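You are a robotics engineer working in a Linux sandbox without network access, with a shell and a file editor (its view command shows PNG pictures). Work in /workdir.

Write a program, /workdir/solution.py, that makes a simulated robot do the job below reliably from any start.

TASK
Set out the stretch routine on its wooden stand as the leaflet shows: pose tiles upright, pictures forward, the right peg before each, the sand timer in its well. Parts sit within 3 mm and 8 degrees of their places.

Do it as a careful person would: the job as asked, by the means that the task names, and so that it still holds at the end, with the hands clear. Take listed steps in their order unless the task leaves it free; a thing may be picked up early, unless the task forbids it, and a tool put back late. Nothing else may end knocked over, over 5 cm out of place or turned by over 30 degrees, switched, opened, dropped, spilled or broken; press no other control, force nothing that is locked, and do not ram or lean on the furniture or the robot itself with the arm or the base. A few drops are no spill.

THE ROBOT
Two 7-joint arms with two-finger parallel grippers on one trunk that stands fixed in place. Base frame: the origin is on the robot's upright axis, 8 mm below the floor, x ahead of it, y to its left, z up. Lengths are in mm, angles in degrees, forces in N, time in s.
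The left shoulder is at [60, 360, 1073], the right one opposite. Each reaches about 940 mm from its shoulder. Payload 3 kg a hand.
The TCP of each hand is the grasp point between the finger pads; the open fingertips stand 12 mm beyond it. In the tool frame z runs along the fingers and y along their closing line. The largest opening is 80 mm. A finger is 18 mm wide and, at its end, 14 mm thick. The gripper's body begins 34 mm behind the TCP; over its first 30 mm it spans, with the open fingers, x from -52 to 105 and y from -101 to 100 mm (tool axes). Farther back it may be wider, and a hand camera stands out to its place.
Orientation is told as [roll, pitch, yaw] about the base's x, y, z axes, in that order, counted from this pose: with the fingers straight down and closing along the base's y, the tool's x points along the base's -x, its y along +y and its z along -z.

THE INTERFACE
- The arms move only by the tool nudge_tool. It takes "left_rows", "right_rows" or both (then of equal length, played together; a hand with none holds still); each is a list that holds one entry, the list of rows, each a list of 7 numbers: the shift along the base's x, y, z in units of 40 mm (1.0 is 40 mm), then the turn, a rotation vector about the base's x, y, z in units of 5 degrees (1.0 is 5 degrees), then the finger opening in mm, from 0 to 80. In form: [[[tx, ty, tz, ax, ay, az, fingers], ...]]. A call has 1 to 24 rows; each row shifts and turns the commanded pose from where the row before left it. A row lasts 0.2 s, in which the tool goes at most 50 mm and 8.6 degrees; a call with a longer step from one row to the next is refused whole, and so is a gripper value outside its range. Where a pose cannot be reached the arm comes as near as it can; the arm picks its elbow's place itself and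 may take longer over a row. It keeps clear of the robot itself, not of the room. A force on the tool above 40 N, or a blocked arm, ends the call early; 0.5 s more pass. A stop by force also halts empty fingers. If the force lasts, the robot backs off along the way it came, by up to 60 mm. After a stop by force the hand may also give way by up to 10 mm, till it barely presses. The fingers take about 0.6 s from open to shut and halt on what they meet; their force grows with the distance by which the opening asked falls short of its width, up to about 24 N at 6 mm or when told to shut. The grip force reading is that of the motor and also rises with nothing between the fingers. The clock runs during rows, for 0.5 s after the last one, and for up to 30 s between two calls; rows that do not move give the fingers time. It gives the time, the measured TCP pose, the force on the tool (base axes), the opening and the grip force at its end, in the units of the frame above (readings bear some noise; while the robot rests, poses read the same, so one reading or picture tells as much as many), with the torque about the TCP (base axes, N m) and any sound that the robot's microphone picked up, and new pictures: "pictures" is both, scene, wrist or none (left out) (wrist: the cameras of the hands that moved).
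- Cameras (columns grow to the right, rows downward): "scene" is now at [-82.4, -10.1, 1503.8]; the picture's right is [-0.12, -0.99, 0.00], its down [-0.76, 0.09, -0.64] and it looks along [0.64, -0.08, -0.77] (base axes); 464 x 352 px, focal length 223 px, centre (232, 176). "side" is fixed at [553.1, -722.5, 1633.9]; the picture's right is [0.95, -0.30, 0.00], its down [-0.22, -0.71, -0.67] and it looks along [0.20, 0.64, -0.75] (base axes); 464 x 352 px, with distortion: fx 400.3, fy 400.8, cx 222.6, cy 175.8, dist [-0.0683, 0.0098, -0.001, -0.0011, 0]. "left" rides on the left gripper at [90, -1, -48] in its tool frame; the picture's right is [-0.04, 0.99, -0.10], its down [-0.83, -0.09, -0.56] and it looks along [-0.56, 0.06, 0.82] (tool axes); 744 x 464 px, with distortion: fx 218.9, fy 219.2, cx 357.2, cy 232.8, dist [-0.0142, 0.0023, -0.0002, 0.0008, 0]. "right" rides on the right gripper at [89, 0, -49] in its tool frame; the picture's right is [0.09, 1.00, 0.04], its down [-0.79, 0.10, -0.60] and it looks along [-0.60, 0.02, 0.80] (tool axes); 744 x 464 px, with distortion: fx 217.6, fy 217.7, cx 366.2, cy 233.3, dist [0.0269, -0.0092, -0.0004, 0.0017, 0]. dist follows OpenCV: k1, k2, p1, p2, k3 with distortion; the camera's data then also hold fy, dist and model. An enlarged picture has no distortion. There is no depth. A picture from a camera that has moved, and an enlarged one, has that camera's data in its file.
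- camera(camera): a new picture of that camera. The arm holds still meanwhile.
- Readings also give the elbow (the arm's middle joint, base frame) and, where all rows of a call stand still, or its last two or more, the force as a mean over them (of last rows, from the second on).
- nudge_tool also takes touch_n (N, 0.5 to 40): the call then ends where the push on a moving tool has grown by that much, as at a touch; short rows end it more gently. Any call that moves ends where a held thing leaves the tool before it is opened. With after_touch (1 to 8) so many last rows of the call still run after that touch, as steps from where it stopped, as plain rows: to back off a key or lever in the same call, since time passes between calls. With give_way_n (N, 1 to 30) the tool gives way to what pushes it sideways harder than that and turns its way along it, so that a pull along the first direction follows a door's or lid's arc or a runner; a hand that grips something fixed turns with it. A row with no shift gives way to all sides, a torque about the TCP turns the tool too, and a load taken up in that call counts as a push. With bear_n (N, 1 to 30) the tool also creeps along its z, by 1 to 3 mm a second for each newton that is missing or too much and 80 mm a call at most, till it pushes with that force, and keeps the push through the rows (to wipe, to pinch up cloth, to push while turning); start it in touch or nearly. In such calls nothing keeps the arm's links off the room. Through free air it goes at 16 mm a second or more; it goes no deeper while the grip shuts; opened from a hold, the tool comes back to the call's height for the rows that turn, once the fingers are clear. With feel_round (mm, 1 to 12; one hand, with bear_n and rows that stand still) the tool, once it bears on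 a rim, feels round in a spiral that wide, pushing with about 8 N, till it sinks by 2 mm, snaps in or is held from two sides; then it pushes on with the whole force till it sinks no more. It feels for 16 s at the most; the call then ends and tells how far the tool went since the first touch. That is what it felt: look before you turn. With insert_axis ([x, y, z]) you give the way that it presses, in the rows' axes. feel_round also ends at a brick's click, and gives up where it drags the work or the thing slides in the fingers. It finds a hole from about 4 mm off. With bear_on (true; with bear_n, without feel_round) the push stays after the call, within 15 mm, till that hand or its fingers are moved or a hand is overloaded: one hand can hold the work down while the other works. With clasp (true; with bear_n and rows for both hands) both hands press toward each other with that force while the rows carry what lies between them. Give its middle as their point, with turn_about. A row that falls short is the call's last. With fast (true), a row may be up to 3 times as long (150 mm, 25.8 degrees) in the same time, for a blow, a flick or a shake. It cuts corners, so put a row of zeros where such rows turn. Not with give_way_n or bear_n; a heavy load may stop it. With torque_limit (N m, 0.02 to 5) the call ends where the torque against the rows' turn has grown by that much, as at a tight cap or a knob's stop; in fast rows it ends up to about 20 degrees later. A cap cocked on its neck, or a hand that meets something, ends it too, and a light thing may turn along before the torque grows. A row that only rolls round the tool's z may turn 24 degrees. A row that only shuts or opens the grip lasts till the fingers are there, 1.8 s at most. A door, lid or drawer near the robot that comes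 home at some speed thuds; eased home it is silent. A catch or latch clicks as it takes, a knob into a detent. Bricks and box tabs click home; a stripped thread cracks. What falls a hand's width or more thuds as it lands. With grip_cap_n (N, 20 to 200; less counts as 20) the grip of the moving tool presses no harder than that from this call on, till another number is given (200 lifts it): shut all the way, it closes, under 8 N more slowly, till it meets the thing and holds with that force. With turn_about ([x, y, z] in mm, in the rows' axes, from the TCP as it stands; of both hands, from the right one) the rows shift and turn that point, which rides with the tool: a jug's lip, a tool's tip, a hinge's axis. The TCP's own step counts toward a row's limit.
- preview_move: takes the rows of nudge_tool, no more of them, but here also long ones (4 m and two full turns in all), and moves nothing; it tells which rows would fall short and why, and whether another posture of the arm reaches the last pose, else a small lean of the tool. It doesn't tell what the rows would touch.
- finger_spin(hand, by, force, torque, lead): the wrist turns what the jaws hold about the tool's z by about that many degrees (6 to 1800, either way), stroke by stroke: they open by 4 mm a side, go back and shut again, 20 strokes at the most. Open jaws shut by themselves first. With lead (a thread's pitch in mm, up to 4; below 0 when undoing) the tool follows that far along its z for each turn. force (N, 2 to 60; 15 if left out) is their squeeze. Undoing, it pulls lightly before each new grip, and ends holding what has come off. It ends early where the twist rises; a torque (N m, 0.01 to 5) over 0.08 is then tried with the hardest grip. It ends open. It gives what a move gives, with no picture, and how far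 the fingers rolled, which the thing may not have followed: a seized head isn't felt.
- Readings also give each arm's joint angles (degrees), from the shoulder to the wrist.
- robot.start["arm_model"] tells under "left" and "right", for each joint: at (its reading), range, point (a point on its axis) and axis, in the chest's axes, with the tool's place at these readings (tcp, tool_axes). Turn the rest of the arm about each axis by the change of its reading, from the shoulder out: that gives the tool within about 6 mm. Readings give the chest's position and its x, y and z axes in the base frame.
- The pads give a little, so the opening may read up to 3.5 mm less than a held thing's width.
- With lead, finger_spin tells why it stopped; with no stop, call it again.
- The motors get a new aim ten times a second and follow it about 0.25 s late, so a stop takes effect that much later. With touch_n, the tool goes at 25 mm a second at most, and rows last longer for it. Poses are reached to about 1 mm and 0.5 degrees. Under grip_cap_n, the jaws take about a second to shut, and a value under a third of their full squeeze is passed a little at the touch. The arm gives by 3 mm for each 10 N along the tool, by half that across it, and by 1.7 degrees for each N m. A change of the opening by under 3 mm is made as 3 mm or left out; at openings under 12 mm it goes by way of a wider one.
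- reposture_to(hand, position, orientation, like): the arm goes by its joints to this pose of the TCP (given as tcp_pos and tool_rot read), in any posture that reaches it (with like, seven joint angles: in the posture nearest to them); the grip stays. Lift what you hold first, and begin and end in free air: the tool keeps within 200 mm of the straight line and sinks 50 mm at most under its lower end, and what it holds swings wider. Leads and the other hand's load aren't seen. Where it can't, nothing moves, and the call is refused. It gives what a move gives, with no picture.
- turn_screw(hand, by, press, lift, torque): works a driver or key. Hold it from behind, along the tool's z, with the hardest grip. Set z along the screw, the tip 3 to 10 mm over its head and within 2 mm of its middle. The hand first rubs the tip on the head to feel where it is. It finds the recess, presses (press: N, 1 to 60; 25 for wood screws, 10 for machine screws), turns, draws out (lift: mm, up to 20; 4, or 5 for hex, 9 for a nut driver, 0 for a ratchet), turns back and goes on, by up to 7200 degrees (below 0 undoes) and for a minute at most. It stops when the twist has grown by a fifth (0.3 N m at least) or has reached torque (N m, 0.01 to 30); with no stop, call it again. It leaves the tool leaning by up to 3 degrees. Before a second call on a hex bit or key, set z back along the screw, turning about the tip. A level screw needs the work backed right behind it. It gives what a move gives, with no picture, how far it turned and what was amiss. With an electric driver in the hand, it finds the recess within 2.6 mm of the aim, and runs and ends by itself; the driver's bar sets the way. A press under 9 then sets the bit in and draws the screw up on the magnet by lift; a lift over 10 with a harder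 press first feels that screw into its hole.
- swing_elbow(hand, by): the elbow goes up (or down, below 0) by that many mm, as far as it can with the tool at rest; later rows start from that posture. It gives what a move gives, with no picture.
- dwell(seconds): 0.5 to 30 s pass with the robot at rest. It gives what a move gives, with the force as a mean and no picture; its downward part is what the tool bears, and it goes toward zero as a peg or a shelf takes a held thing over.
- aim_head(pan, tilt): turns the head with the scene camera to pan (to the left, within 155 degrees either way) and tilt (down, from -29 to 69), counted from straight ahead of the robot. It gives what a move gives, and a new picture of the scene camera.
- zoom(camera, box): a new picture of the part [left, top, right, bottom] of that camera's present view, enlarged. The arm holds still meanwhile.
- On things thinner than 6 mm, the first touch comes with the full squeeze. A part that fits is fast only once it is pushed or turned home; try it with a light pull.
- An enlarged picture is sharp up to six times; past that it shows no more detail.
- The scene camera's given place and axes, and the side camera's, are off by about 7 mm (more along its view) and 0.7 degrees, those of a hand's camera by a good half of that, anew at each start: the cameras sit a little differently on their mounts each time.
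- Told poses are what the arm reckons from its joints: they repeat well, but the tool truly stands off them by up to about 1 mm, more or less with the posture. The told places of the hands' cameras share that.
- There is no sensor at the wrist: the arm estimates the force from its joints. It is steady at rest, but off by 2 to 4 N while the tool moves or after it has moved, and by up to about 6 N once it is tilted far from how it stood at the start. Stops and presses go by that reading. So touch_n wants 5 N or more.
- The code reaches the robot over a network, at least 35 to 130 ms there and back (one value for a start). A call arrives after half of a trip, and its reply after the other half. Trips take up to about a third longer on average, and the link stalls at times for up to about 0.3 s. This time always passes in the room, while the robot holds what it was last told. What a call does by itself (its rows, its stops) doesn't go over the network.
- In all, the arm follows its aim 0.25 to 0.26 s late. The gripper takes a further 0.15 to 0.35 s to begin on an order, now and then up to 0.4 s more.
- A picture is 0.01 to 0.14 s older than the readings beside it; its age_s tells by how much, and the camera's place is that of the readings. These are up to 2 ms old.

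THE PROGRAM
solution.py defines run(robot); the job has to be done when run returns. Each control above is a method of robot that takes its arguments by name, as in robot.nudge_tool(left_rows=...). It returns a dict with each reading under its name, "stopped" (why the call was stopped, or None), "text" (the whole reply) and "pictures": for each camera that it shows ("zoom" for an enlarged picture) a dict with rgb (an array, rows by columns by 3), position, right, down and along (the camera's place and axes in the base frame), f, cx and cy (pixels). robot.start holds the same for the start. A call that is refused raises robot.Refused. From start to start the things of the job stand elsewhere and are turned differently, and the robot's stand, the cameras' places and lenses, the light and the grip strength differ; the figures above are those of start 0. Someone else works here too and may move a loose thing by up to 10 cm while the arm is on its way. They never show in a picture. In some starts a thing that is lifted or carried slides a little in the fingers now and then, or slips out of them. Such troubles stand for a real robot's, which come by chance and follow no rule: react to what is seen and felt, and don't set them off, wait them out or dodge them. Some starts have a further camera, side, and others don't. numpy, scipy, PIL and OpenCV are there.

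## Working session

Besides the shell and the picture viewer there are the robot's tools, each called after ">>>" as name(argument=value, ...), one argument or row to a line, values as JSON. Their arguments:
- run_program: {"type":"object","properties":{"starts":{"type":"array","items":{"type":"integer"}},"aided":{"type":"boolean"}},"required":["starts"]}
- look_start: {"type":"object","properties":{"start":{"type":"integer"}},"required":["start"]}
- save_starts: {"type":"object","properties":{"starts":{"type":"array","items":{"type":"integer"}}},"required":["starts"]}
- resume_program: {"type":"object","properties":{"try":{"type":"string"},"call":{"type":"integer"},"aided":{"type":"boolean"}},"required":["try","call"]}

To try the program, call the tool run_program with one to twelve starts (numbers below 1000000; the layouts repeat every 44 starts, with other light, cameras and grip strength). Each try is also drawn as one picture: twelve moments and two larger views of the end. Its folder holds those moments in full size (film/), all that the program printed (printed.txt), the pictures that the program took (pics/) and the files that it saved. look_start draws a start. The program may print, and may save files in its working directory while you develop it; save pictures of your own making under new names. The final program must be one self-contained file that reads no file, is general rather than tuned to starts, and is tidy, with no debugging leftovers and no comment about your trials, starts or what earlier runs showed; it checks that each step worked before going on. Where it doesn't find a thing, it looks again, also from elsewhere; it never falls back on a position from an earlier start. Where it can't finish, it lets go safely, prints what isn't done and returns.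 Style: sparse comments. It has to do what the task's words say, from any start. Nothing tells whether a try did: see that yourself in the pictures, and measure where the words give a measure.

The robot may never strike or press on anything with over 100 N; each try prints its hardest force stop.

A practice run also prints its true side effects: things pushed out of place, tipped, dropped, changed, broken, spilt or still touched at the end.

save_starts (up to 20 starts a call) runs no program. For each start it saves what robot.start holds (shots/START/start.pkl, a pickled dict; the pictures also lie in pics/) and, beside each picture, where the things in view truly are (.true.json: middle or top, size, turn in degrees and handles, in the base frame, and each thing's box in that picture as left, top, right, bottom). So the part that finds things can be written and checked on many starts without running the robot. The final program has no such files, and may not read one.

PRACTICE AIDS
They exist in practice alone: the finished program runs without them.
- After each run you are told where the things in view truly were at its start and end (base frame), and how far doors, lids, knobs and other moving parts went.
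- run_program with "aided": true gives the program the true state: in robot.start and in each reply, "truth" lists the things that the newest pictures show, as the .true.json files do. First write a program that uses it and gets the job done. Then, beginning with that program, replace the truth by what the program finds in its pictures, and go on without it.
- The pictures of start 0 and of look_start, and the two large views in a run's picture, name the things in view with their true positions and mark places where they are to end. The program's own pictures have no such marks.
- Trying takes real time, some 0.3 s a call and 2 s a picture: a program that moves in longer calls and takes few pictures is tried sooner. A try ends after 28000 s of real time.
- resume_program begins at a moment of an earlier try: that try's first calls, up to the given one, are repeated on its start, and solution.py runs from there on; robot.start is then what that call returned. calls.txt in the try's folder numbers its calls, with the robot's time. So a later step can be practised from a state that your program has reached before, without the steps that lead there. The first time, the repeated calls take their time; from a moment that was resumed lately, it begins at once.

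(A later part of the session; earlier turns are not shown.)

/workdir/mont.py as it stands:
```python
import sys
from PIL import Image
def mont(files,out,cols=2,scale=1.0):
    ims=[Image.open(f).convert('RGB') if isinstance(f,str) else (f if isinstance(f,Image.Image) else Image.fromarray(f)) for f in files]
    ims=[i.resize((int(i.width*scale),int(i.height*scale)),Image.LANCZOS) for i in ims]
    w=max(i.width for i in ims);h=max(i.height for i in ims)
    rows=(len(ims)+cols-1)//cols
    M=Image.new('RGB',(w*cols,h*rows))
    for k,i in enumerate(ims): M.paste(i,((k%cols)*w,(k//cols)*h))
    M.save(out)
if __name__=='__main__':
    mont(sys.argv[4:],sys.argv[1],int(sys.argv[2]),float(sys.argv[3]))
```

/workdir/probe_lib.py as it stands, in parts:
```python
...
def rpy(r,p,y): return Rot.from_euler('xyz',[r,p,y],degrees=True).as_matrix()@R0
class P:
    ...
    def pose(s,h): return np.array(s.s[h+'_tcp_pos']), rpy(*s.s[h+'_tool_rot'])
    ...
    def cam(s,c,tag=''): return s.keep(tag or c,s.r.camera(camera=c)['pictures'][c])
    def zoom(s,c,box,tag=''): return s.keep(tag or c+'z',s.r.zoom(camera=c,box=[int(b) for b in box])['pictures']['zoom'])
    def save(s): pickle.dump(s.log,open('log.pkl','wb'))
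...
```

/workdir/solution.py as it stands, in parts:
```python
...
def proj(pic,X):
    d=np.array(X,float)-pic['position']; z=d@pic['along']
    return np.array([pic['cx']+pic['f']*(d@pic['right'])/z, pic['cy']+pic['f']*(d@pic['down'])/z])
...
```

```bash
cd /workdir; cat probe_lib.py > solution.py; cat >> solution.py <<'EOF'
def run(robot):
    import builtins
    p=P(robot)
    RK=Rot.from_euler('z',-4.3,degrees=True).as_matrix(); O=np.array([648.1,14,814])
    def K(x,y,z): return O+RK@np.array([x,y,z])
    def ori(t,tw): return RK@Rot.from_euler('y',-t,degrees=True).as_matrix()@rpy(0,0,tw)
    def go(*a,**k):
        pr=builtins.print; builtins.print=lambda *a:None
        p.go(*a,**k); builtins.print=pr
    def show(tag):
        q,R=p.pose('left'); print(tag,(RK.T@(q-O)).round(1),p.s['left_tool_rot'],p.s['left_force'],p.s['left_width'],(p.s['stopped'] or '')[:18],p.s['time_s'])
    def dw(t=.5): p.s=robot.dwell(seconds=t)
    def rows(r,**k): p.s=robot.nudge_tool(left_rows=[[[float(x) for x in list(np.array(d)/40)+[0,0,0,p.w[h]]] for d in r]],**k)
    def fine(X,R,g=.5,n=4,tol=.25):
        E=[]
        for i in range(n):
            e=X-p.pose('left')[0]; E.append(e.round(1).tolist())
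            if np.linalg.norm(e[:2])<tol and i: break
            rows([e*g,[0,0,0]])
        return E
    h='left'
    go('right',[450,-500,1100])
    go(h,K(0,200,200),ori(15,-90)); R=ori(35,-180)
    for g in (0,.3,.5,.7):
      for k in range(2):
        go(h,K(-53,222,150),R,w=66); print(g,fine(K(-53,222,150),R,g,5,0))
        go(h,K(93,22,130),R,w=66); print(g,fine(K(93,22,130),R,g,5,0))
    go(h,K(-93,252,150),R,w=66)
    go(h,K(-93,252,63),R,step=15); fine(K(-93,252,63),R); show('pre')
    p.w[h]=40; rows([[0,0,0]])
    go(h,K(-93,252,170),R,step=15); go(h,K(38,145,170),R)
    for dx,dy in[(0,0),(1.5,0),(-1.5,0),(2.2,0),(-2.2,0),(0,1.5),(0,-1.5),(0,2.2),(0,-2.2),(0,0)]:
        X=K(38+dx,145+dy,24+60+4)
        go(h,X,R,step=15); E=fine(X,R)
        t=time.time(); rows([[0,0,-2]]*13,touch_n=14); show(f'tile {dx} {dy} {len(E)} {E[-1]} {time.time()-t:.1f}')
    p.w[h]=60; rows([[0,0,0]])
    go(h,K(38,145,170),R,step=15)
    X=np.array([551,126,814+35.5]); go(h,X+[0,0,140],R,w=26); go(h,X,R,step=15); fine(X,R); p.cam(h)
    p.w[h]=0; rows([[0,0,0]]); show('grip')
    go(h,X+[0,0,100],R,step=15); go(h,K(70,-3,130),R)
    for dx,dy in[(0,0),(1.8,0),(-1.8,0),(2.6,0),(-2.6,0),(0,1.8),(0,-1.8),(0,2.6),(0,-2.6),(0,0)]:
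        X=K(70+dx,-3+dy,52+31.5+4)
        go(h,X,R,step=15); E=fine(X,R)
        if dx==dy==0: p.cam(h); p.zoom(h,[250,220,498,375])
        rows([[0,0,-2]]*11,touch_n=14); show(f'peg {dx} {dy} {len(E)} {E[-1]}')
    p.w[h]=24; rows([[0,0,0]])
    go(h,K(70,-3,170),R,step=15)
    p.save()
EOF
```

```text
(no output)
```

>>> run_program(
  starts=[9],
  aided=true,
)

```text
start 9: the program ran to its end; ended at 296 s after 230 calls; force stops 0; side effects: none; picture: runs/007_start9/film.png
truly, at the start (base frame, mm): cobra pose tile middle [598.0, -235.0, 853.0], turned -94.0 degrees; left twist pose tile middle [698.0, 263.0, 853.0], turned -94.0 degrees; right twist pose tile middle [722.0, -244.0, 853.0], turned -94.0 degrees; half plank pose tile middle [574.0, 272.0, 853.0], turned -94.0 degrees; child pose tile middle [660.0, -240.0, 853.0], turned -94.0 degrees; down dog pose tile middle [760.0, 258.0, 853.0], turned -94.0 degrees; tall kneeling pose tile middle [636.0, 268.0, 853.0], turned -94.0 degrees; side bend pose tile middle [537.0, -230.0, 853.0], turned -94.0 degrees; breath peg middle [551.0, 126.0, 835.0], turned -94.0 degrees; breath peg middle [545.0, 43.0, 835.0], turned -94.0 degrees; breath peg middle [536.0, -83.0, 835.0], turned -94.0 degrees; breath peg middle [556.0, 210.0, 831.0], turned 163.0 degrees; breath peg middle [539.0, -41.0, 835.0], turned -94.0 degrees; breath peg middle [532.0, -125.0, 835.0], turned -94.0 degrees; breath peg middle [548.0, 85.0, 835.0], turned -94.0 degrees; breath peg middle [579.0, 0.0, 821.0], turned 84.0 degrees
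truly, at the end (base frame, mm): cobra pose tile middle [598.0, -235.0, 853.0], turned -94.0 degrees; left twist pose tile middle [698.0, 263.0, 853.0], turned -94.0 degrees; right twist pose tile middle [722.0, -244.0, 853.0], turned -94.0 degrees; half plank pose tile middle [697.0, 157.0, 858.0], turned -94.0 degrees; child pose tile middle [660.0, -240.0, 853.0], turned -94.0 degrees; down dog pose tile middle [760.0, 258.0, 853.0], turned -94.0 degrees; tall kneeling pose tile middle [636.0, 268.0, 853.0], turned -94.0 degrees; side bend pose tile middle [537.0, -230.0, 853.0], turned -94.0 degrees; breath peg middle [718.0, 6.0, 869.0], turned -95.0 degrees; breath peg middle [545.0, 43.0, 835.0], turned -94.0 degrees; breath peg middle [536.0, -83.0, 835.0], turned -94.0 degrees; breath peg middle [556.0, 210.0, 831.0], turned 163.0 degrees; breath peg middle [539.0, -41.0, 835.0], turned -94.0 degrees; breath peg middle [532.0, -125.0, 835.0], turned -94.0 degrees; breath peg middle [548.0, 85.0, 835.0], turned -94.0 degrees; breath peg middle [579.0, 0.0, 821.0], turned 84.0 degrees
2]]
0.7 [[0.7, -0.2, 0.0], [-0.3, 0.1, 0.5], [-0.3, 0.1, 0.4], [0.9, -0.0, 0.1], [-0.1, -0.1, 0.2]]
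pre [-92.8 251.7  62.8] [0.1, 35.0, 175.7] [1.1, -2.4, 2.6] 65.9  128.9
tile 0 0 4 [0.2, -0.4, -0.2] 4.9 [ 37.7 144.7  68.6] [0.2, 35.1, 175.8] [1.3, -3.3, 3.3] 51.9 stopped in row 13  143.1
tile 1.5 0 4 [-0.3, -0.2, -0.2] 5.1 [ 39.  144.8  68.7] [0.0, 34.9, 175.6] [-1.4, -2.5, 3.3] 51.9 stopped in row 13  151.4
tile -1.5 0 4 [0.5, 0.2, -0.4] 5.6 [ 37.4 144.5  68.7] [0.0, 35.1, 175.7] [2.7, -3.0, 3.5] 51.9 stopped in row 13  159.7
tile 2.2 0 4 [-0.1, -0.2, -0.6] 5.7 [ 39.6 145.4  68.5] [0.0, 35.0, 175.7] [2.3, -2.0, 4.3] 51.9 stopped in row 13  167.9
tile -2.2 0 4 [0.4, 0.4, 0.0] 6.2 [ 37.  144.9  68.6] [0.0, 35.1, 175.7] [3.7, -3.2, 4.0] 51.9 stopped in row 13  176.4
tile 0 1.5 2 [0.1, 0.1, -0.2] 5.4 [ 36.8 145.5  68.6] [0.2, 35.1, 175.8] [1.9, -5.5, 5.0] 51.9 stopped in row 13  181.9
tile 0 -1.5 4 [-0.0, 0.3, 0.3] 3.1 [ 38.1 144.1  81.8] [0.0, 34.8, 175.6] [-0.2, -3.1, 0.9] 51.9 stopped in row 8 ( 188.9
tile 0 2.2 4 [-0.3, -0.8, 0.2] 6.2 [ 37.3 145.4  68.5] [0.2, 35.1, 175.8] [1.2, -4.7, 4.3] 51.9 stopped in row 13  197.0
tile 0 -2.2 4 [-0.4, 0.1, -0.4] 5.6 [ 38.3 143.5  68.6] [-0.5, 35.0, 175.7] [1.3, 0.0, 5.6] 51.9 stopped in row 13  205.5
tile 0 0 4 [-0.3, 0.8, 0.2] 5.1 [ 37.4 145.1  68.5] [0.1, 35.0, 175.6] [0.8, -2.3, 4.4] 51.9 stopped in row 13  213.9
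grip [-104.9  104.4   35.2] [0.2, 35.0, 175.8] [0.6, -2.9, 2.2] 13.2  226.5
peg 0 0 3 [0.1, -0.1, -0.4] [70.4 -3.1 69.5] [-0.1, 35.0, 175.6] [-0.6, -1.3, 9.3] 13.2  236.5
peg 1.8 0 4 [0.1, 0.5, 0.5] [71.2 -3.  81.7] [0.1, 35.2, 175.7] [0.5, -1.8, 2.8] 13.2 stopped in row 8 ( 243.7
peg -1.8 0 2 [-0.1, -0.0, 0.6] [69.5 -3.  69.3] [0.2, 35.0, 175.7] [3.1, -4.2, 11.2] 13.2  248.3
peg 2.6 0 3 [0.2, -0.0, 1.2] [71.7 -3.7 82.1] [-0.3, 35.0, 175.4] [-0.6, -0.6, 2.7] 13.2 stopped in row 8 ( 253.5
peg -2.6 0 4 [-0.1, 0.5, 0.1] [66.8 -3.  83.1] [0.0, 34.9, 176.1] [0.6, -2.6, 3.5] 13.2 stopped in row 8 ( 260.4
peg 0 1.8 4 [-0.6, 0.6, 0.7] [69.7 -2.8 69.2] [0.2, 35.1, 175.6] [1.6, -5.4, 6.5] 13.2  267.9
peg 0 -1.8 4 [-0.1, -0.5, 0.2] [70.5 -4.4 81.5] [-0.1, 34.9, 175.5] [0.1, -3.3, 2.8] 13.2 stopped in row 8 ( 274.9
peg 0 2.6 2 [-0.1, -0.0, 0.2] [69.7 -2.8 69.2] [0.2, 35.1, 175.6] [0.1, -6.8, 10.0] 13.2  279.5
peg 0 -2.6 3 [-0.1, -0.0, 0.8] [70.4 -4.4 81.8] [-0.1, 35.4, 176.1] [1.1, -2.2, 4.0] 13.2 stopped in row 7 ( 284.5
peg 0 0 4 [-0.0, 0.6, -0.1] [70.1 -3.3 69. ] [-0.1, 34.7, 175.6] [0.1, -3.2, 8.4] 13.2  292.2
```

```bash
cd /workdir; head -16 runs/007_start9/printed.txt; python3 -c "
import pickle
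from mont import *
L=pickle.load(open('runs/007_start9/log.pkl','rb')); M=pickle.load(open('runs/006_start9/log.pkl','rb'))
mont([l['pic']['rgb'] for l in [M[0]]+L[:3]],'tmp/c.png',2,1)"
```

```text
0 [[0.4, -0.3, -0.6], [0.3, -0.2, -0.8], [0.3, -0.2, -0.9], [0.3, -0.2, -0.9], [0.2, -0.2, -0.9]]
0 [[-0.3, -0.4, 0.8], [-0.2, -0.2, 0.8], [-0.2, -0.2, 0.8], [-0.2, -0.2, 0.8], [-0.2, -0.2, 0.8]]
0 [[-0.3, 0.6, -0.6], [-0.5, 0.5, -0.5], [-0.5, 0.5, -0.5], [-0.5, 0.5, -0.5], [-0.5, 0.5, -0.5]]
0 [[0.2, 0.5, 0.0], [0.3, 0.2, 0.1], [0.3, 0.2, 0.1], [0.3, 0.2, 0.1], [0.3, 0.2, 0.1]]
0.3 [[-0.2, 0.4, -0.5], [0.1, -0.1, -0.6], [0.1, -0.1, -0.6], [0.1, -0.1, -0.6], [0.1, -0.1, -0.6]]
0.3 [[-0.3, -1.6, 0.1], [-0.3, -0.6, 0.0], [-0.3, -0.6, 0.0], [-0.3, 0.5, 0.1], [-0.4, 0.5, 0.0]]
0.3 [[0.8, 0.0, -0.5], [0.1, 0.2, -0.2], [0.1, 0.2, -0.3], [0.1, 0.2, -0.3], [0.1, 0.2, -0.3]]
0.3 [[-0.8, -0.4, -1.7], [0.4, 0.5, 0.3], [0.3, 0.5, 0.2], [0.3, 0.5, 0.2], [0.3, 0.5, 0.2]]
0.5 [[-0.7, 0.0, -0.4], [-0.7, -0.2, -0.5], [0.2, -0.1, 0.4], [0.2, -0.2, 0.4], [0.4, -0.3, -0.6]]
0.5 [[-0.4, 0.1, 0.3], [-0.4, 0.4, 0.3], [-0.5, 0.4, 0.3], [0.6, 0.5, 0.1], [0.1, 0.1, 0.1]]
0.5 [[-0.3, 0.1, -0.5], [-0.3, 0.3, -0.7], [-0.3, 0.4, 0.3], [-0.4, 0.3, 0.3], [0.6, -0.9, 0.1]]
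0.5 [[0.6, 0.6, 0.4], [-0.2, -0.5, -0.8], [-0.2, -0.2, 0.4], [-0.1, 1.0, 0.3], [0.8, -0.2, 0.2]]
0.7 [[0.9, 0.2, -1.0], [-0.3, 0.1, 0.3], [-0.3, 0.0, 0.3], [-0.3, 0.0, 0.3], [0.3, -0.1, -0.2]]
0.7 [[0.3, 0.3, 0.3], [-0.7, 0.4, -0.6], [-0.0, 0.1, 0.0], [-0.0, -0.0, 0.2], [-0.0, 0.1, 0.1]]
0.7 [[0.4, -0.4, -0.9], [0.5, -0.4, 0.5], [-0.4, -0.7, -0.2], [-0.1, 0.5, -0.2], [-0.2, 0.5, -0.2]]
0.7 [[0.7, -0.2, 0.0], [-0.3, 0.1, 0.5], [-0.3, 0.1, 0.4], [0.9, -0.0, 0.1], [-0.1, -0.1, 0.2]]
```

View /workdir/tmp/c.png

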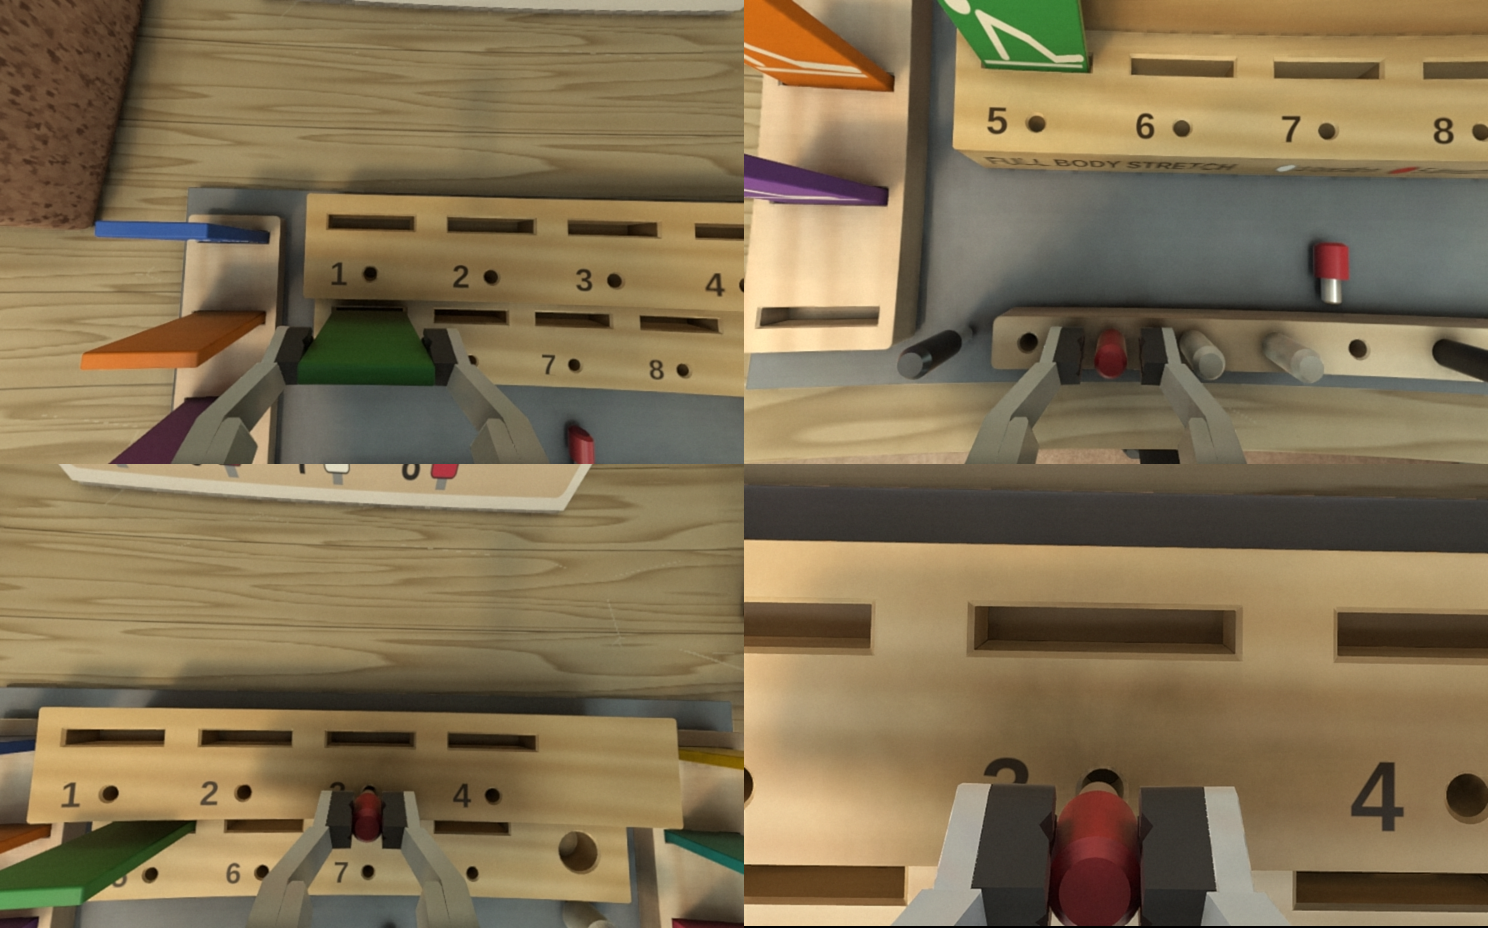

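```bash
cd /workdir; df -h . | tail -1; mkdir -p src; cat > src/a_base.py <<'EOF'
"""Sets out the stretch routine: pose tiles, breath pegs and sand timer on their stand.

Poses are 4 x 4 matrices in the base frame (mm, degrees). The frames of the stand and the mat
have x away from the robot, y to its left and z = 0 on the mat. A part's frame has its origin
in the middle of its foot and z along it; a tile's picture faces its -x.
"""
import heapq
import itertools
from dataclasses import dataclass

import cv2
import numpy as np
from scipy.optimize import least_squares, linear_sum_assignment
from scipy.spatial.transform import Rotation

UP = np.array([0.0, 0.0, 1.0])
RANDOM = np.random.default_rng(0)


class Trouble(Exception):
    """A step did not work out."""


# ---------------------------------------------------------------- geometry

def pose(position=(0, 0, 0), turn=(0, 0, 0)):
    """One pose or many, from positions and rotation vectors."""
    position, turn = np.broadcast_arrays(np.asarray(position, float), np.asarray(turn, float))
    out = np.zeros(position.shape[:-1] + (4, 4))
    matrices = Rotation.from_rotvec(np.radians(turn).reshape(-1, 3)).as_matrix()
    out[..., :3, :3] = matrices.reshape(position.shape[:-1] + (3, 3))
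    out[..., :3, 3] = position
    out[..., 3, 3] = 1
    return out


def level(x, y, z, yaw=0):
    x, y, z, yaw = np.broadcast_arrays(x, y, z, yaw)
    return pose(np.stack([x, y, z], -1), yaw[..., None] * UP)


def inverse(frame):
    return np.linalg.inv(frame)


def apply(frame, points):
    points = np.asarray(points, frame.dtype)
    shift = frame[:, None, :3, 3] if frame.ndim == 3 else frame[:3, 3]
    return points @ np.swapaxes(frame[..., :3, :3], -1, -2) + shift


def shifted(frame, by):
    out = frame.copy()
    out[..., :3, 3] += by
    return out


def turn_of(frame):
    return Rotation.from_matrix(frame[..., :3, :3]).as_rotvec(degrees=True)


def yaw_of(frame):
    return np.degrees(np.arctan2(frame[..., 1, 0], frame[..., 0, 0]))


def norm(vectors):
    return np.sqrt(np.einsum('...i,...i', vectors, vectors))


def unit(vectors):
    return vectors / np.maximum(norm(vectors), 1e-9)[..., None]


def angle(a, b):
    return np.degrees(np.arccos(np.clip(np.sum(unit(a) * unit(b), -1), -1, 1)))


def grid(*axes):
    return np.stack(np.meshgrid(*axes, indexing='ij'), -1).reshape(-1, len(axes)).astype(float)


def box(x, y, z, frame=np.eye(4)):
    """A box from its spans in a frame, as its middle's pose and its half sizes."""
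    spans = np.array([x, y, z], float)
    return frame @ pose(spans.mean(1)), np.ptp(spans, axis=1) / 2


def placed(boxes, frame):
    return [(frame @ middle, half) for middle, half in boxes]


# ---------------------------------------------------------------- the kit's dimensions

COLUMNS = (145, 71, -3, -77)
SLOTS = np.array([(x, y, z) for x, z in ((102, 52), (38, 24)) for y in COLUMNS], float)
HOLES = SLOTS - (32, 0, 0)
WELL = np.array([22.0, -152.0, 24.0])
DIGITS = HOLES + [(-0.1, 18.9, 0), (0.2, 18.7, 0), (0.2, 18.3, 0), (0.05, 18.15, 0),
                  (0.5, 18.9, 0), (0.0, 19.25, 0), (1.8, 18.6, 0), (0.25, 18.5, 0)]
STAND_BOXES = [box((-10, 54), (-185, 185), (0, 24)), box((54, 118), (-185, 185), (0, 52))]
RACK_SLOTS = [(x, 0, 15) for x in (-93, -31, 31, 93)]
RACK_BOX = box((-108, 108), (-35, 35), (0, 15))
STRIP_HOLES = [(0, y, 18) for y in range(-147, 148, 42)]
STRIP_BOX = box((-13, 13), (-164, 164), (0, 18))
MAT_HALF = (125, 300)
MAT_THICKNESS = 4

EOF
cat > src/c_view.py <<'EOF'

# ---------------------------------------------------------------- pictures

class View:
    """A picture, freed of distortion, with its camera's told pose and that pose's correction."""

    def __init__(self, picture, mount):
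        axes = np.array([picture['right'], picture['down'], picture['along']]).T
        self.told = pose(picture['position'], turn_of(axes))
        self.mount = mount
        self.focal = np.array([picture['f'], picture.get('fy', picture['f'])], np.float32)
        self.centre = np.array([picture['cx'], picture['cy']], np.float32) - 0.5
        self.rgb = np.asarray(picture['rgb'], np.float32)
        self.size = np.array(self.rgb.shape[1::-1])
        if picture.get('dist') is not None:
            lens = np.eye(3)
            lens[[0, 1], [0, 1]], lens[:2, 2] = self.focal, self.centre
            maps = cv2.initUndistortRectifyMap(lens, np.array(picture['dist'], float), None, lens,
                                               tuple(self.size.tolist()), cv2.CV_32FC1)
            self.rgb = cv2.remap(self.rgb, *maps, cv2.INTER_CUBIC,
                                 borderMode=cv2.BORDER_REPLICATE).clip(0, 255)
        self.hand = []

    @property
    def pose(self):
        return self.told @ self.mount

    def project(self, points):
        local = apply(inverse(self.pose).astype(points.dtype), points)
        return local[..., :2] / np.maximum(local[..., 2:], 1) * self.focal + self.centre

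    def rays(self, pixels):
        flat = (pixels - self.centre) / self.focal
        return unit(np.concatenate([flat, np.ones_like(flat[..., :1])], -1) @ self.pose[:3, :3].T)

    def shows(self, pixels):
        return ((pixels > 2) & (pixels < self.size - 3)).all(-1)

    def mm_per_pixel(self, point):
        return (point - self.pose[:3, 3]) @ self.pose[:3, 2] / self.focal[0]


def sample(image, pixels):
    """Interpolated values of an image at any array of pixels."""
    flat = pixels.reshape(-1, 2).astype(np.float32)
    padded = np.pad(flat, ((0, 1024 - len(flat) % 1024), (0, 0))).reshape(-1, 1024, 2)
    values = cv2.remap(image, padded, None, cv2.INTER_LINEAR, borderMode=cv2.BORDER_REPLICATE)
    values = values.reshape((-1,) + image.shape[2:])[:len(flat)]
    return values.reshape(pixels.shape[:-1] + image.shape[2:])


def closed(image, size):
    return cv2.morphologyEx(image, cv2.MORPH_CLOSE, np.ones((int(size) | 1,) * 2, np.uint8))


def find_stand(view, middle, spread):
    """The stand's pose from its eight dark slots, searched round (x, y, z, yaw), or None."""
    warm = view.rgb[..., 0] - 0.4 * view.rgb[..., 2]
    warm = cv2.GaussianBlur(np.log(warm.clip(0) + 12), (0, 0), 0.7)
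    inner = np.array([(0, -18, 0), (0, -6, 0), (0, 6, 0), (0, 18, 0)])
    outer = np.array([(0, -36, 0), (-11, -6, 0), (11, 6, 0), (0, 34, 0)])
    points = (SLOTS[:, None] + np.stack([inner, outer])[:, None]).reshape(-1, 3)

    def rate(guesses):
        pixels = view.project(apply(level(*guesses.T).astype(np.float32), points))
        values = sample(warm, pixels).reshape(len(guesses), 2, 8, 4)
        contrast = (values[:, 1] - values[:, 0]).clip(-0.3, 0.6) / 0.6
        return (contrast.mean(2) + contrast.min(2)).mean(1) / 2

    step = np.array([6, 12, 25, 3.0])
    counts = np.ceil(np.array(spread) / step)
    guesses = grid(*[np.arange(-n, n + 1) for n in counts]) * step + middle
    for scale in (0.5, 0.25, 0.12, 0):
        scores = np.concatenate([rate(guesses[i:i + 8000]) for i in range(0, len(guesses), 8000)])
        best = guesses[np.argsort(-scores)[:60]]
        guesses = best.repeat(50, 0) + RANDOM.normal(size=(3000, 4)) * step * scale
        guesses = guesses.clip(np.subtract(middle, spread), np.add(middle, spread))
    return level(*np.median(best, axis=0)) if scores.max() > 0.45 else None


def find_digits(view, stand, within):
    """The pixels of the middles of the digits printed on the stand, by the digits' index."""
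    found, step = {}, 0.25
    side = np.arange(-within - 12, within + 12, step)
    patch = grid(side, side, [0]).reshape(len(side), len(side), 3)
    plane = patch + UP
    for index, digit in enumerate(DIGITS):
        pixels = view.project(apply(stand, patch + digit))
        grey = sample(view.rgb, pixels)[..., :2].mean(-1)
        dark = grey < 0.72 * closed(cv2.GaussianBlur(grey, (0, 0), 2), 7 / step)
        count, labels, stats, middles = cv2.connectedComponentsWithStats(dark.astype(np.uint8))
        for label in range(1, count):
            width, height = stats[label, 2:4] * step
            if not (7.5 < width < 12.5 and 12 < height < 16.5
                    and norm(middles[label] * step + side[0]) < within):
                continue
            away = cv2.distanceTransform((labels != label).astype(np.uint8), cv2.DIST_L2, 3) * step
            ink, ring = away < 1.5, (away >= 1.5) & (away < 3)
            wood = plane @ np.linalg.lstsq(plane[ring], grey[ring], rcond=None)[0]
            shade = 1 - grey / np.maximum(wood, 1)
            if abs(shade[ring]).max() < 0.25 and view.shows(pixels[ring]).all():
                middle = np.average(patch[ink], 0, (shade[ink] - 0.05).clip(0))
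                found[index] = view.project(apply(stand, middle + digit))
    return found


def digit_errors(view, digits, stand):
    points = apply(stand, DIGITS[list(digits)])
    errors = view.project(points) - np.array(list(digits.values()))
    return errors * view.mm_per_pixel(points)[:, None]


def fit_stand(view, digits, stand, trust):
    """The stand's pose by one view's digits; trust is how far (x, y, z, yaw) may be off."""
    def errors(change):
        return np.r_[digit_errors(view, digits, stand @ level(*change)).ravel() / 0.15,
                     change / trust]
    return stand @ level(*least_squares(errors, np.zeros(4), loss='soft_l1', f_scale=2).x)


def calibrate(sightings, mounts, stand):
    """Corrects the cameras' mounts, in place, so that all views agree; gives the stand's pose."""
    def errors(values):
        changes = values[4:].reshape(-1, 6)
        for mount, change in zip(mounts, changes):
            mount[:] = pose(change[:3], change[3:])
        out = [(changes / (3, 3, 3, 0.4, 0.4, 0.4)).ravel()]
        for view, digits in sightings:
            off = digit_errors(view, digits, stand @ level(*values[:4]))
            # The arm's own error shifts all digits of a view alike, so their mean counts less.
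            out += [(off - off.mean(0)).ravel() / 0.15, off.mean(0) / 0.3]
        return np.concatenate(out)
    values = least_squares(errors, np.zeros(4 + 6 * len(mounts)), loss='soft_l1', f_scale=2).x
    errors(values)
    return stand @ level(*values[:4])

EOF
cat > src/f_arm.py <<'EOF'

# ---------------------------------------------------------------- the arms

TOOL_DOWN = np.diag([-1.0, 1.0, -1.0, 1.0])
ARM_LENGTH, WRIST_OFFSET, TOOL_LENGTH = 719, 88, 207


def swing_of(tools):
    """The rotation vector that leans the fingers from straight down to where they point."""
    along = tools[..., :3, 2]
    return unit(np.cross(-UP, along)) * angle(-UP, along)[..., None]


class Arm:
    def __init__(self, robot, name):
        self.robot, self.name = robot, name
        self.side = 1 if name == 'left' else -1
        self.shoulder = np.add(robot.start['chest position'],
                               robot.start['arm_model'][name]['point'][0])
        self.mount = np.eye(4)
        self.read(robot.start)
        self.aim, self.opening = self.pose, 80.0
        self.lens = View(robot.start['pictures'][name], self.mount)
        self.told_camera = inverse(self.pose) @ self.lens.told

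    def read(self, reply):
        turn = Rotation.from_euler('xyz', reply[self.name + '_tool_rot'], degrees=True)
        self.pose = pose(reply[self.name + '_tcp_pos'], turn.as_rotvec(degrees=True)) @ TOOL_DOWN
        self.width = reply[self.name + '_width']
        self.force = np.array(reply[self.name + '_force'])
        self.joints = np.array(reply[self.name + '_joint angles'])

    def spare_reach(self, tools):
        along = tools[..., :3, 2]
        wrist = tools[..., :3, 3] - TOOL_LENGTH * along - self.shoulder
        axial = np.sum(wrist * along, -1)
        return ARM_LENGTH - np.hypot(axial, norm(np.cross(wrist, along)) - WRIST_OFFSET)

    def twist_of(self, tools):
        """The turn about the fingers, counted the way that this wrist can wind."""
        yaw = yaw_of(pose(turn=-swing_of(tools)) @ tools @ TOOL_DOWN)
        return self.side * ((self.side * yaw + 255) % 360 - 255)

    def between(self, start, end, step=40):
        """Poses a row apart that lead from start to end, slower at both ends."""
        first, last = (np.r_[tool[:3, 3], swing_of(tool), self.twist_of(tool)]
                       for tool in (start, end))
        change = last - first
        rows = max(norm(change[:3]) / step, (norm(change[3:6]) + abs(change[6])) / 8, 1)
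        shares = np.cumsum([0.4] + [1] * int(np.ceil(rows - 0.8)) + [0.4])
        values = first + change * (shares / shares[-1])[:, None]
        return list(pose(values[:, :3], values[:, 3:6]) @ level(0, 0, 0, values[:, 6]) @ TOOL_DOWN)

    def rows(self, tools):
        return [[*((b[:3, 3] - a[:3, 3]) / 40).tolist(), *(turn_of(b @ inverse(a)) / 5).tolist(),
                 float(self.opening)] for a, b in zip([self.aim] + tools, tools)]

    def play(self, tools, **options):
        """Goes through the poses, one a row; tells why it stopped early, or None."""
        for first in range(0, len(tools), 24):
            part = tools[first:first + 24]
            reply = self.robot.nudge_tool(**{self.name + '_rows': [self.rows(part)]}, **options)
            self.read(reply)
            self.aim = part[-1]
            if reply['stopped']:
                self.aim = self.pose
                return reply['stopped']
        return None

    def go(self, *stops, step=40):
        """Goes through free air by way of the stops."""
        tools = []
        for start, end in zip((self.aim,) + stops, stops):
            if abs(end - start).max() > 0.01:
                tools += self.between(start, end, step) + [end]
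        stopped = self.play(tools)
        off = inverse(self.aim) @ self.pose
        if stopped or norm(off[:3, 3]) > 4 or norm(turn_of(off)) > 3:
            self.aim = self.pose
            raise Trouble(f'the {self.name} arm did not get there ({stopped})')
        # Each arrival scatters a little, so the reckoned aim follows the readings only slowly.
        self.aim = self.aim @ pose(0.3 * off[:3, 3], 0.3 * turn_of(off))

    def look(self):
        reply = self.robot.camera(camera=self.name)
        return View(reply['pictures'][self.name], self.mount)

EOF
cat > src/dev_tail.py <<'EOF'


_run = run
def run(robot):
    import pickle, time, traceback
    log = []
    def slim(r):
        d = {k: v for k, v in r.items() if k not in ('pictures',)}
        d['pictures'] = {c: {k: v for k, v in p.items() if k != 'rgb'} for c, p in (r.get('pictures') or {}).items()}
        return d
    class Rec:
        Refused = robot.Refused
        start = robot.start
        def __getattr__(self, name):
            def call(**kw):
                t = time.time()
                try:
                    r = getattr(robot, name)(**kw)
                except robot.Refused as e:
                    log.append((name, kw, {'refused': str(e)}, 0)); print('REFUSED', name, e); raise
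                log.append((name, kw, slim(r), time.time() - t))
                return r
            return call
    log.append(('start', {}, slim(robot.start), 0))
    globals()['LOG'] = log
    t0 = time.time()
    try:
        _run(Rec())
    except Exception:
        print('CRASH', traceback.format_exc())
    finally:
        pickle.dump(log, open('log.pkl', 'wb'))
        if 'NOTES' in globals(): pickle.dump(NOTES, open('notes.pkl', 'wb'))
        print('real', round(time.time() - t0), 'in calls', round(sum(l[3] for l in log)), 'cpu', round(time.process_time()))
EOF
cat > tmp/collect.py <<'EOF'
def zoom(robot, camera, lens, points, mount):
    px = lens.project(points); lo, hi = px.min(0), px.max(0)
    half = max((hi - lo) / lens.size) * lens.size / 2
    mid = ((lo + hi) / 2).clip(half, lens.size - half)
    r = robot.zoom(camera=camera, box=np.r_[mid - half, mid + half].round().astype(int).tolist())
    return View(r['pictures']['zoom'], mount)
def run(robot):
    arms = [Arm(robot, n) for n in ('left', 'right')]
    def rest(a): return level(400, 500 * a.side, 1100, -90 * a.side) @ TOOL_DOWN
    for a in arms: a.go(rest(a))
    hm = np.eye(4)
    r = robot.aim_head(pan=0, tilt=40)
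    lens = View(r['pictures']['scene'], hm)
    v = zoom(robot, 'scene', lens, grid([600, 1050], [-400, 400], [830]), hm)
    S = find_stand(v, (750, 0, 810, 0), (180, 220, 25, 12))
    print('head', S[:3, 3], yaw_of(S))
    zoom(robot, 'scene', lens, apply(S, grid([-150, 150], [-10, 340], [0, 60])), hm)
    zoom(robot, 'scene', lens, apply(S, grid([-150, 150], [-340, 10], [0, 60])), hm)
    zoom(robot, 'scene', lens, apply(S, grid([250, 450], [-270, 270], [0, 280])), hm)
    sight = []
    for a in arms:
        for y, x, z, tilt, tw in ((30, 50, 140, 15, 0), (30+60*a.side, 0, 140, 25, -90), (30, -20, 140, 10, -180), (30, 30, 130, 55, -180), (130*a.side, -40, 150, 35, -180), (200*a.side, -140, 150, 35, -180)):
            t = S @ pose((x, y, z), (0, -tilt, 0)) @ level(0, 0, 0, tw * a.side) @ TOOL_DOWN
            while a.spare_reach(t) < 25: t = shifted(t, 5 * unit((a.shoulder - t[:3, 3]) * (1, 1, 0)))
            try: a.go(t)
            except Trouble as e: print(e)
            v = a.look()
            if not sight: S = find_stand(v, (*S[:3, 3], yaw_of(S)), (45, 36, 25, 3)); print('wrist', S[:3,3])
            d = find_digits(v, S, 12)
            if len(d) >= 2: sight.append((v, d))
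            print(len(d), a.joints)
        a.go(rest(a))
    S = calibrate(sight, [a.mount for a in arms], S)
    print('cal', S[:3, 3], yaw_of(S), [a.mount[:3, 3].round(1) for a in arms])
EOF
cat src/a_base.py src/c_view.py src/f_arm.py tmp/collect.py src/dev_tail.py > solution.py; python3 -c "
from solution import *
import pickle,time
L=pickle.load(open('runs/005_start9/log.pkl','rb'))
v=View(L[0]['pic'],np.eye(4)); t=time.time()
S=find_stand(v,(660,0,810,-3),(45,36,25,3)); print(S[:3,3],yaw_of(S),time.time()-t); print(find_digits(v,S,12),time.time()-t)
import json; from PIL import Image
p=json.load(open('runs/003_start0/pics/003_zoom.json')); p['rgb']=np.array(Image.open('runs/003_start0/pics/003_zoom.png'))
S=find_stand(View(p,np.eye(4)),(750, 0, 810, 0), (180, 220, 25, 12));print(S[:3,3],yaw_of(S),time.time()-t)
"
```

```text
/dev/vda        252G  1.6G   80G   2% /
[650.3007883   14.32927787 812.61463476] -4.017576356537847 0.03361392021179199
{0: array([527.8568361 , 230.49477753]), 1: array([448.43420964, 224.18319636]), 2: array([365.33830564, 216.88708248]), 3: array([278.95290815, 209.14273606]), 4: array([543.23796001, 151.65541486]), 5: array([460.59250518, 141.89041043]), 6: array([372.66500067, 134.79284868]), 7: array([281.64683303, 122.66172202])} 0.06801033020019531
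[ 720.37285624 -120.82884267  811.35672135] -5.589241384259156 0.3597137928009033
```

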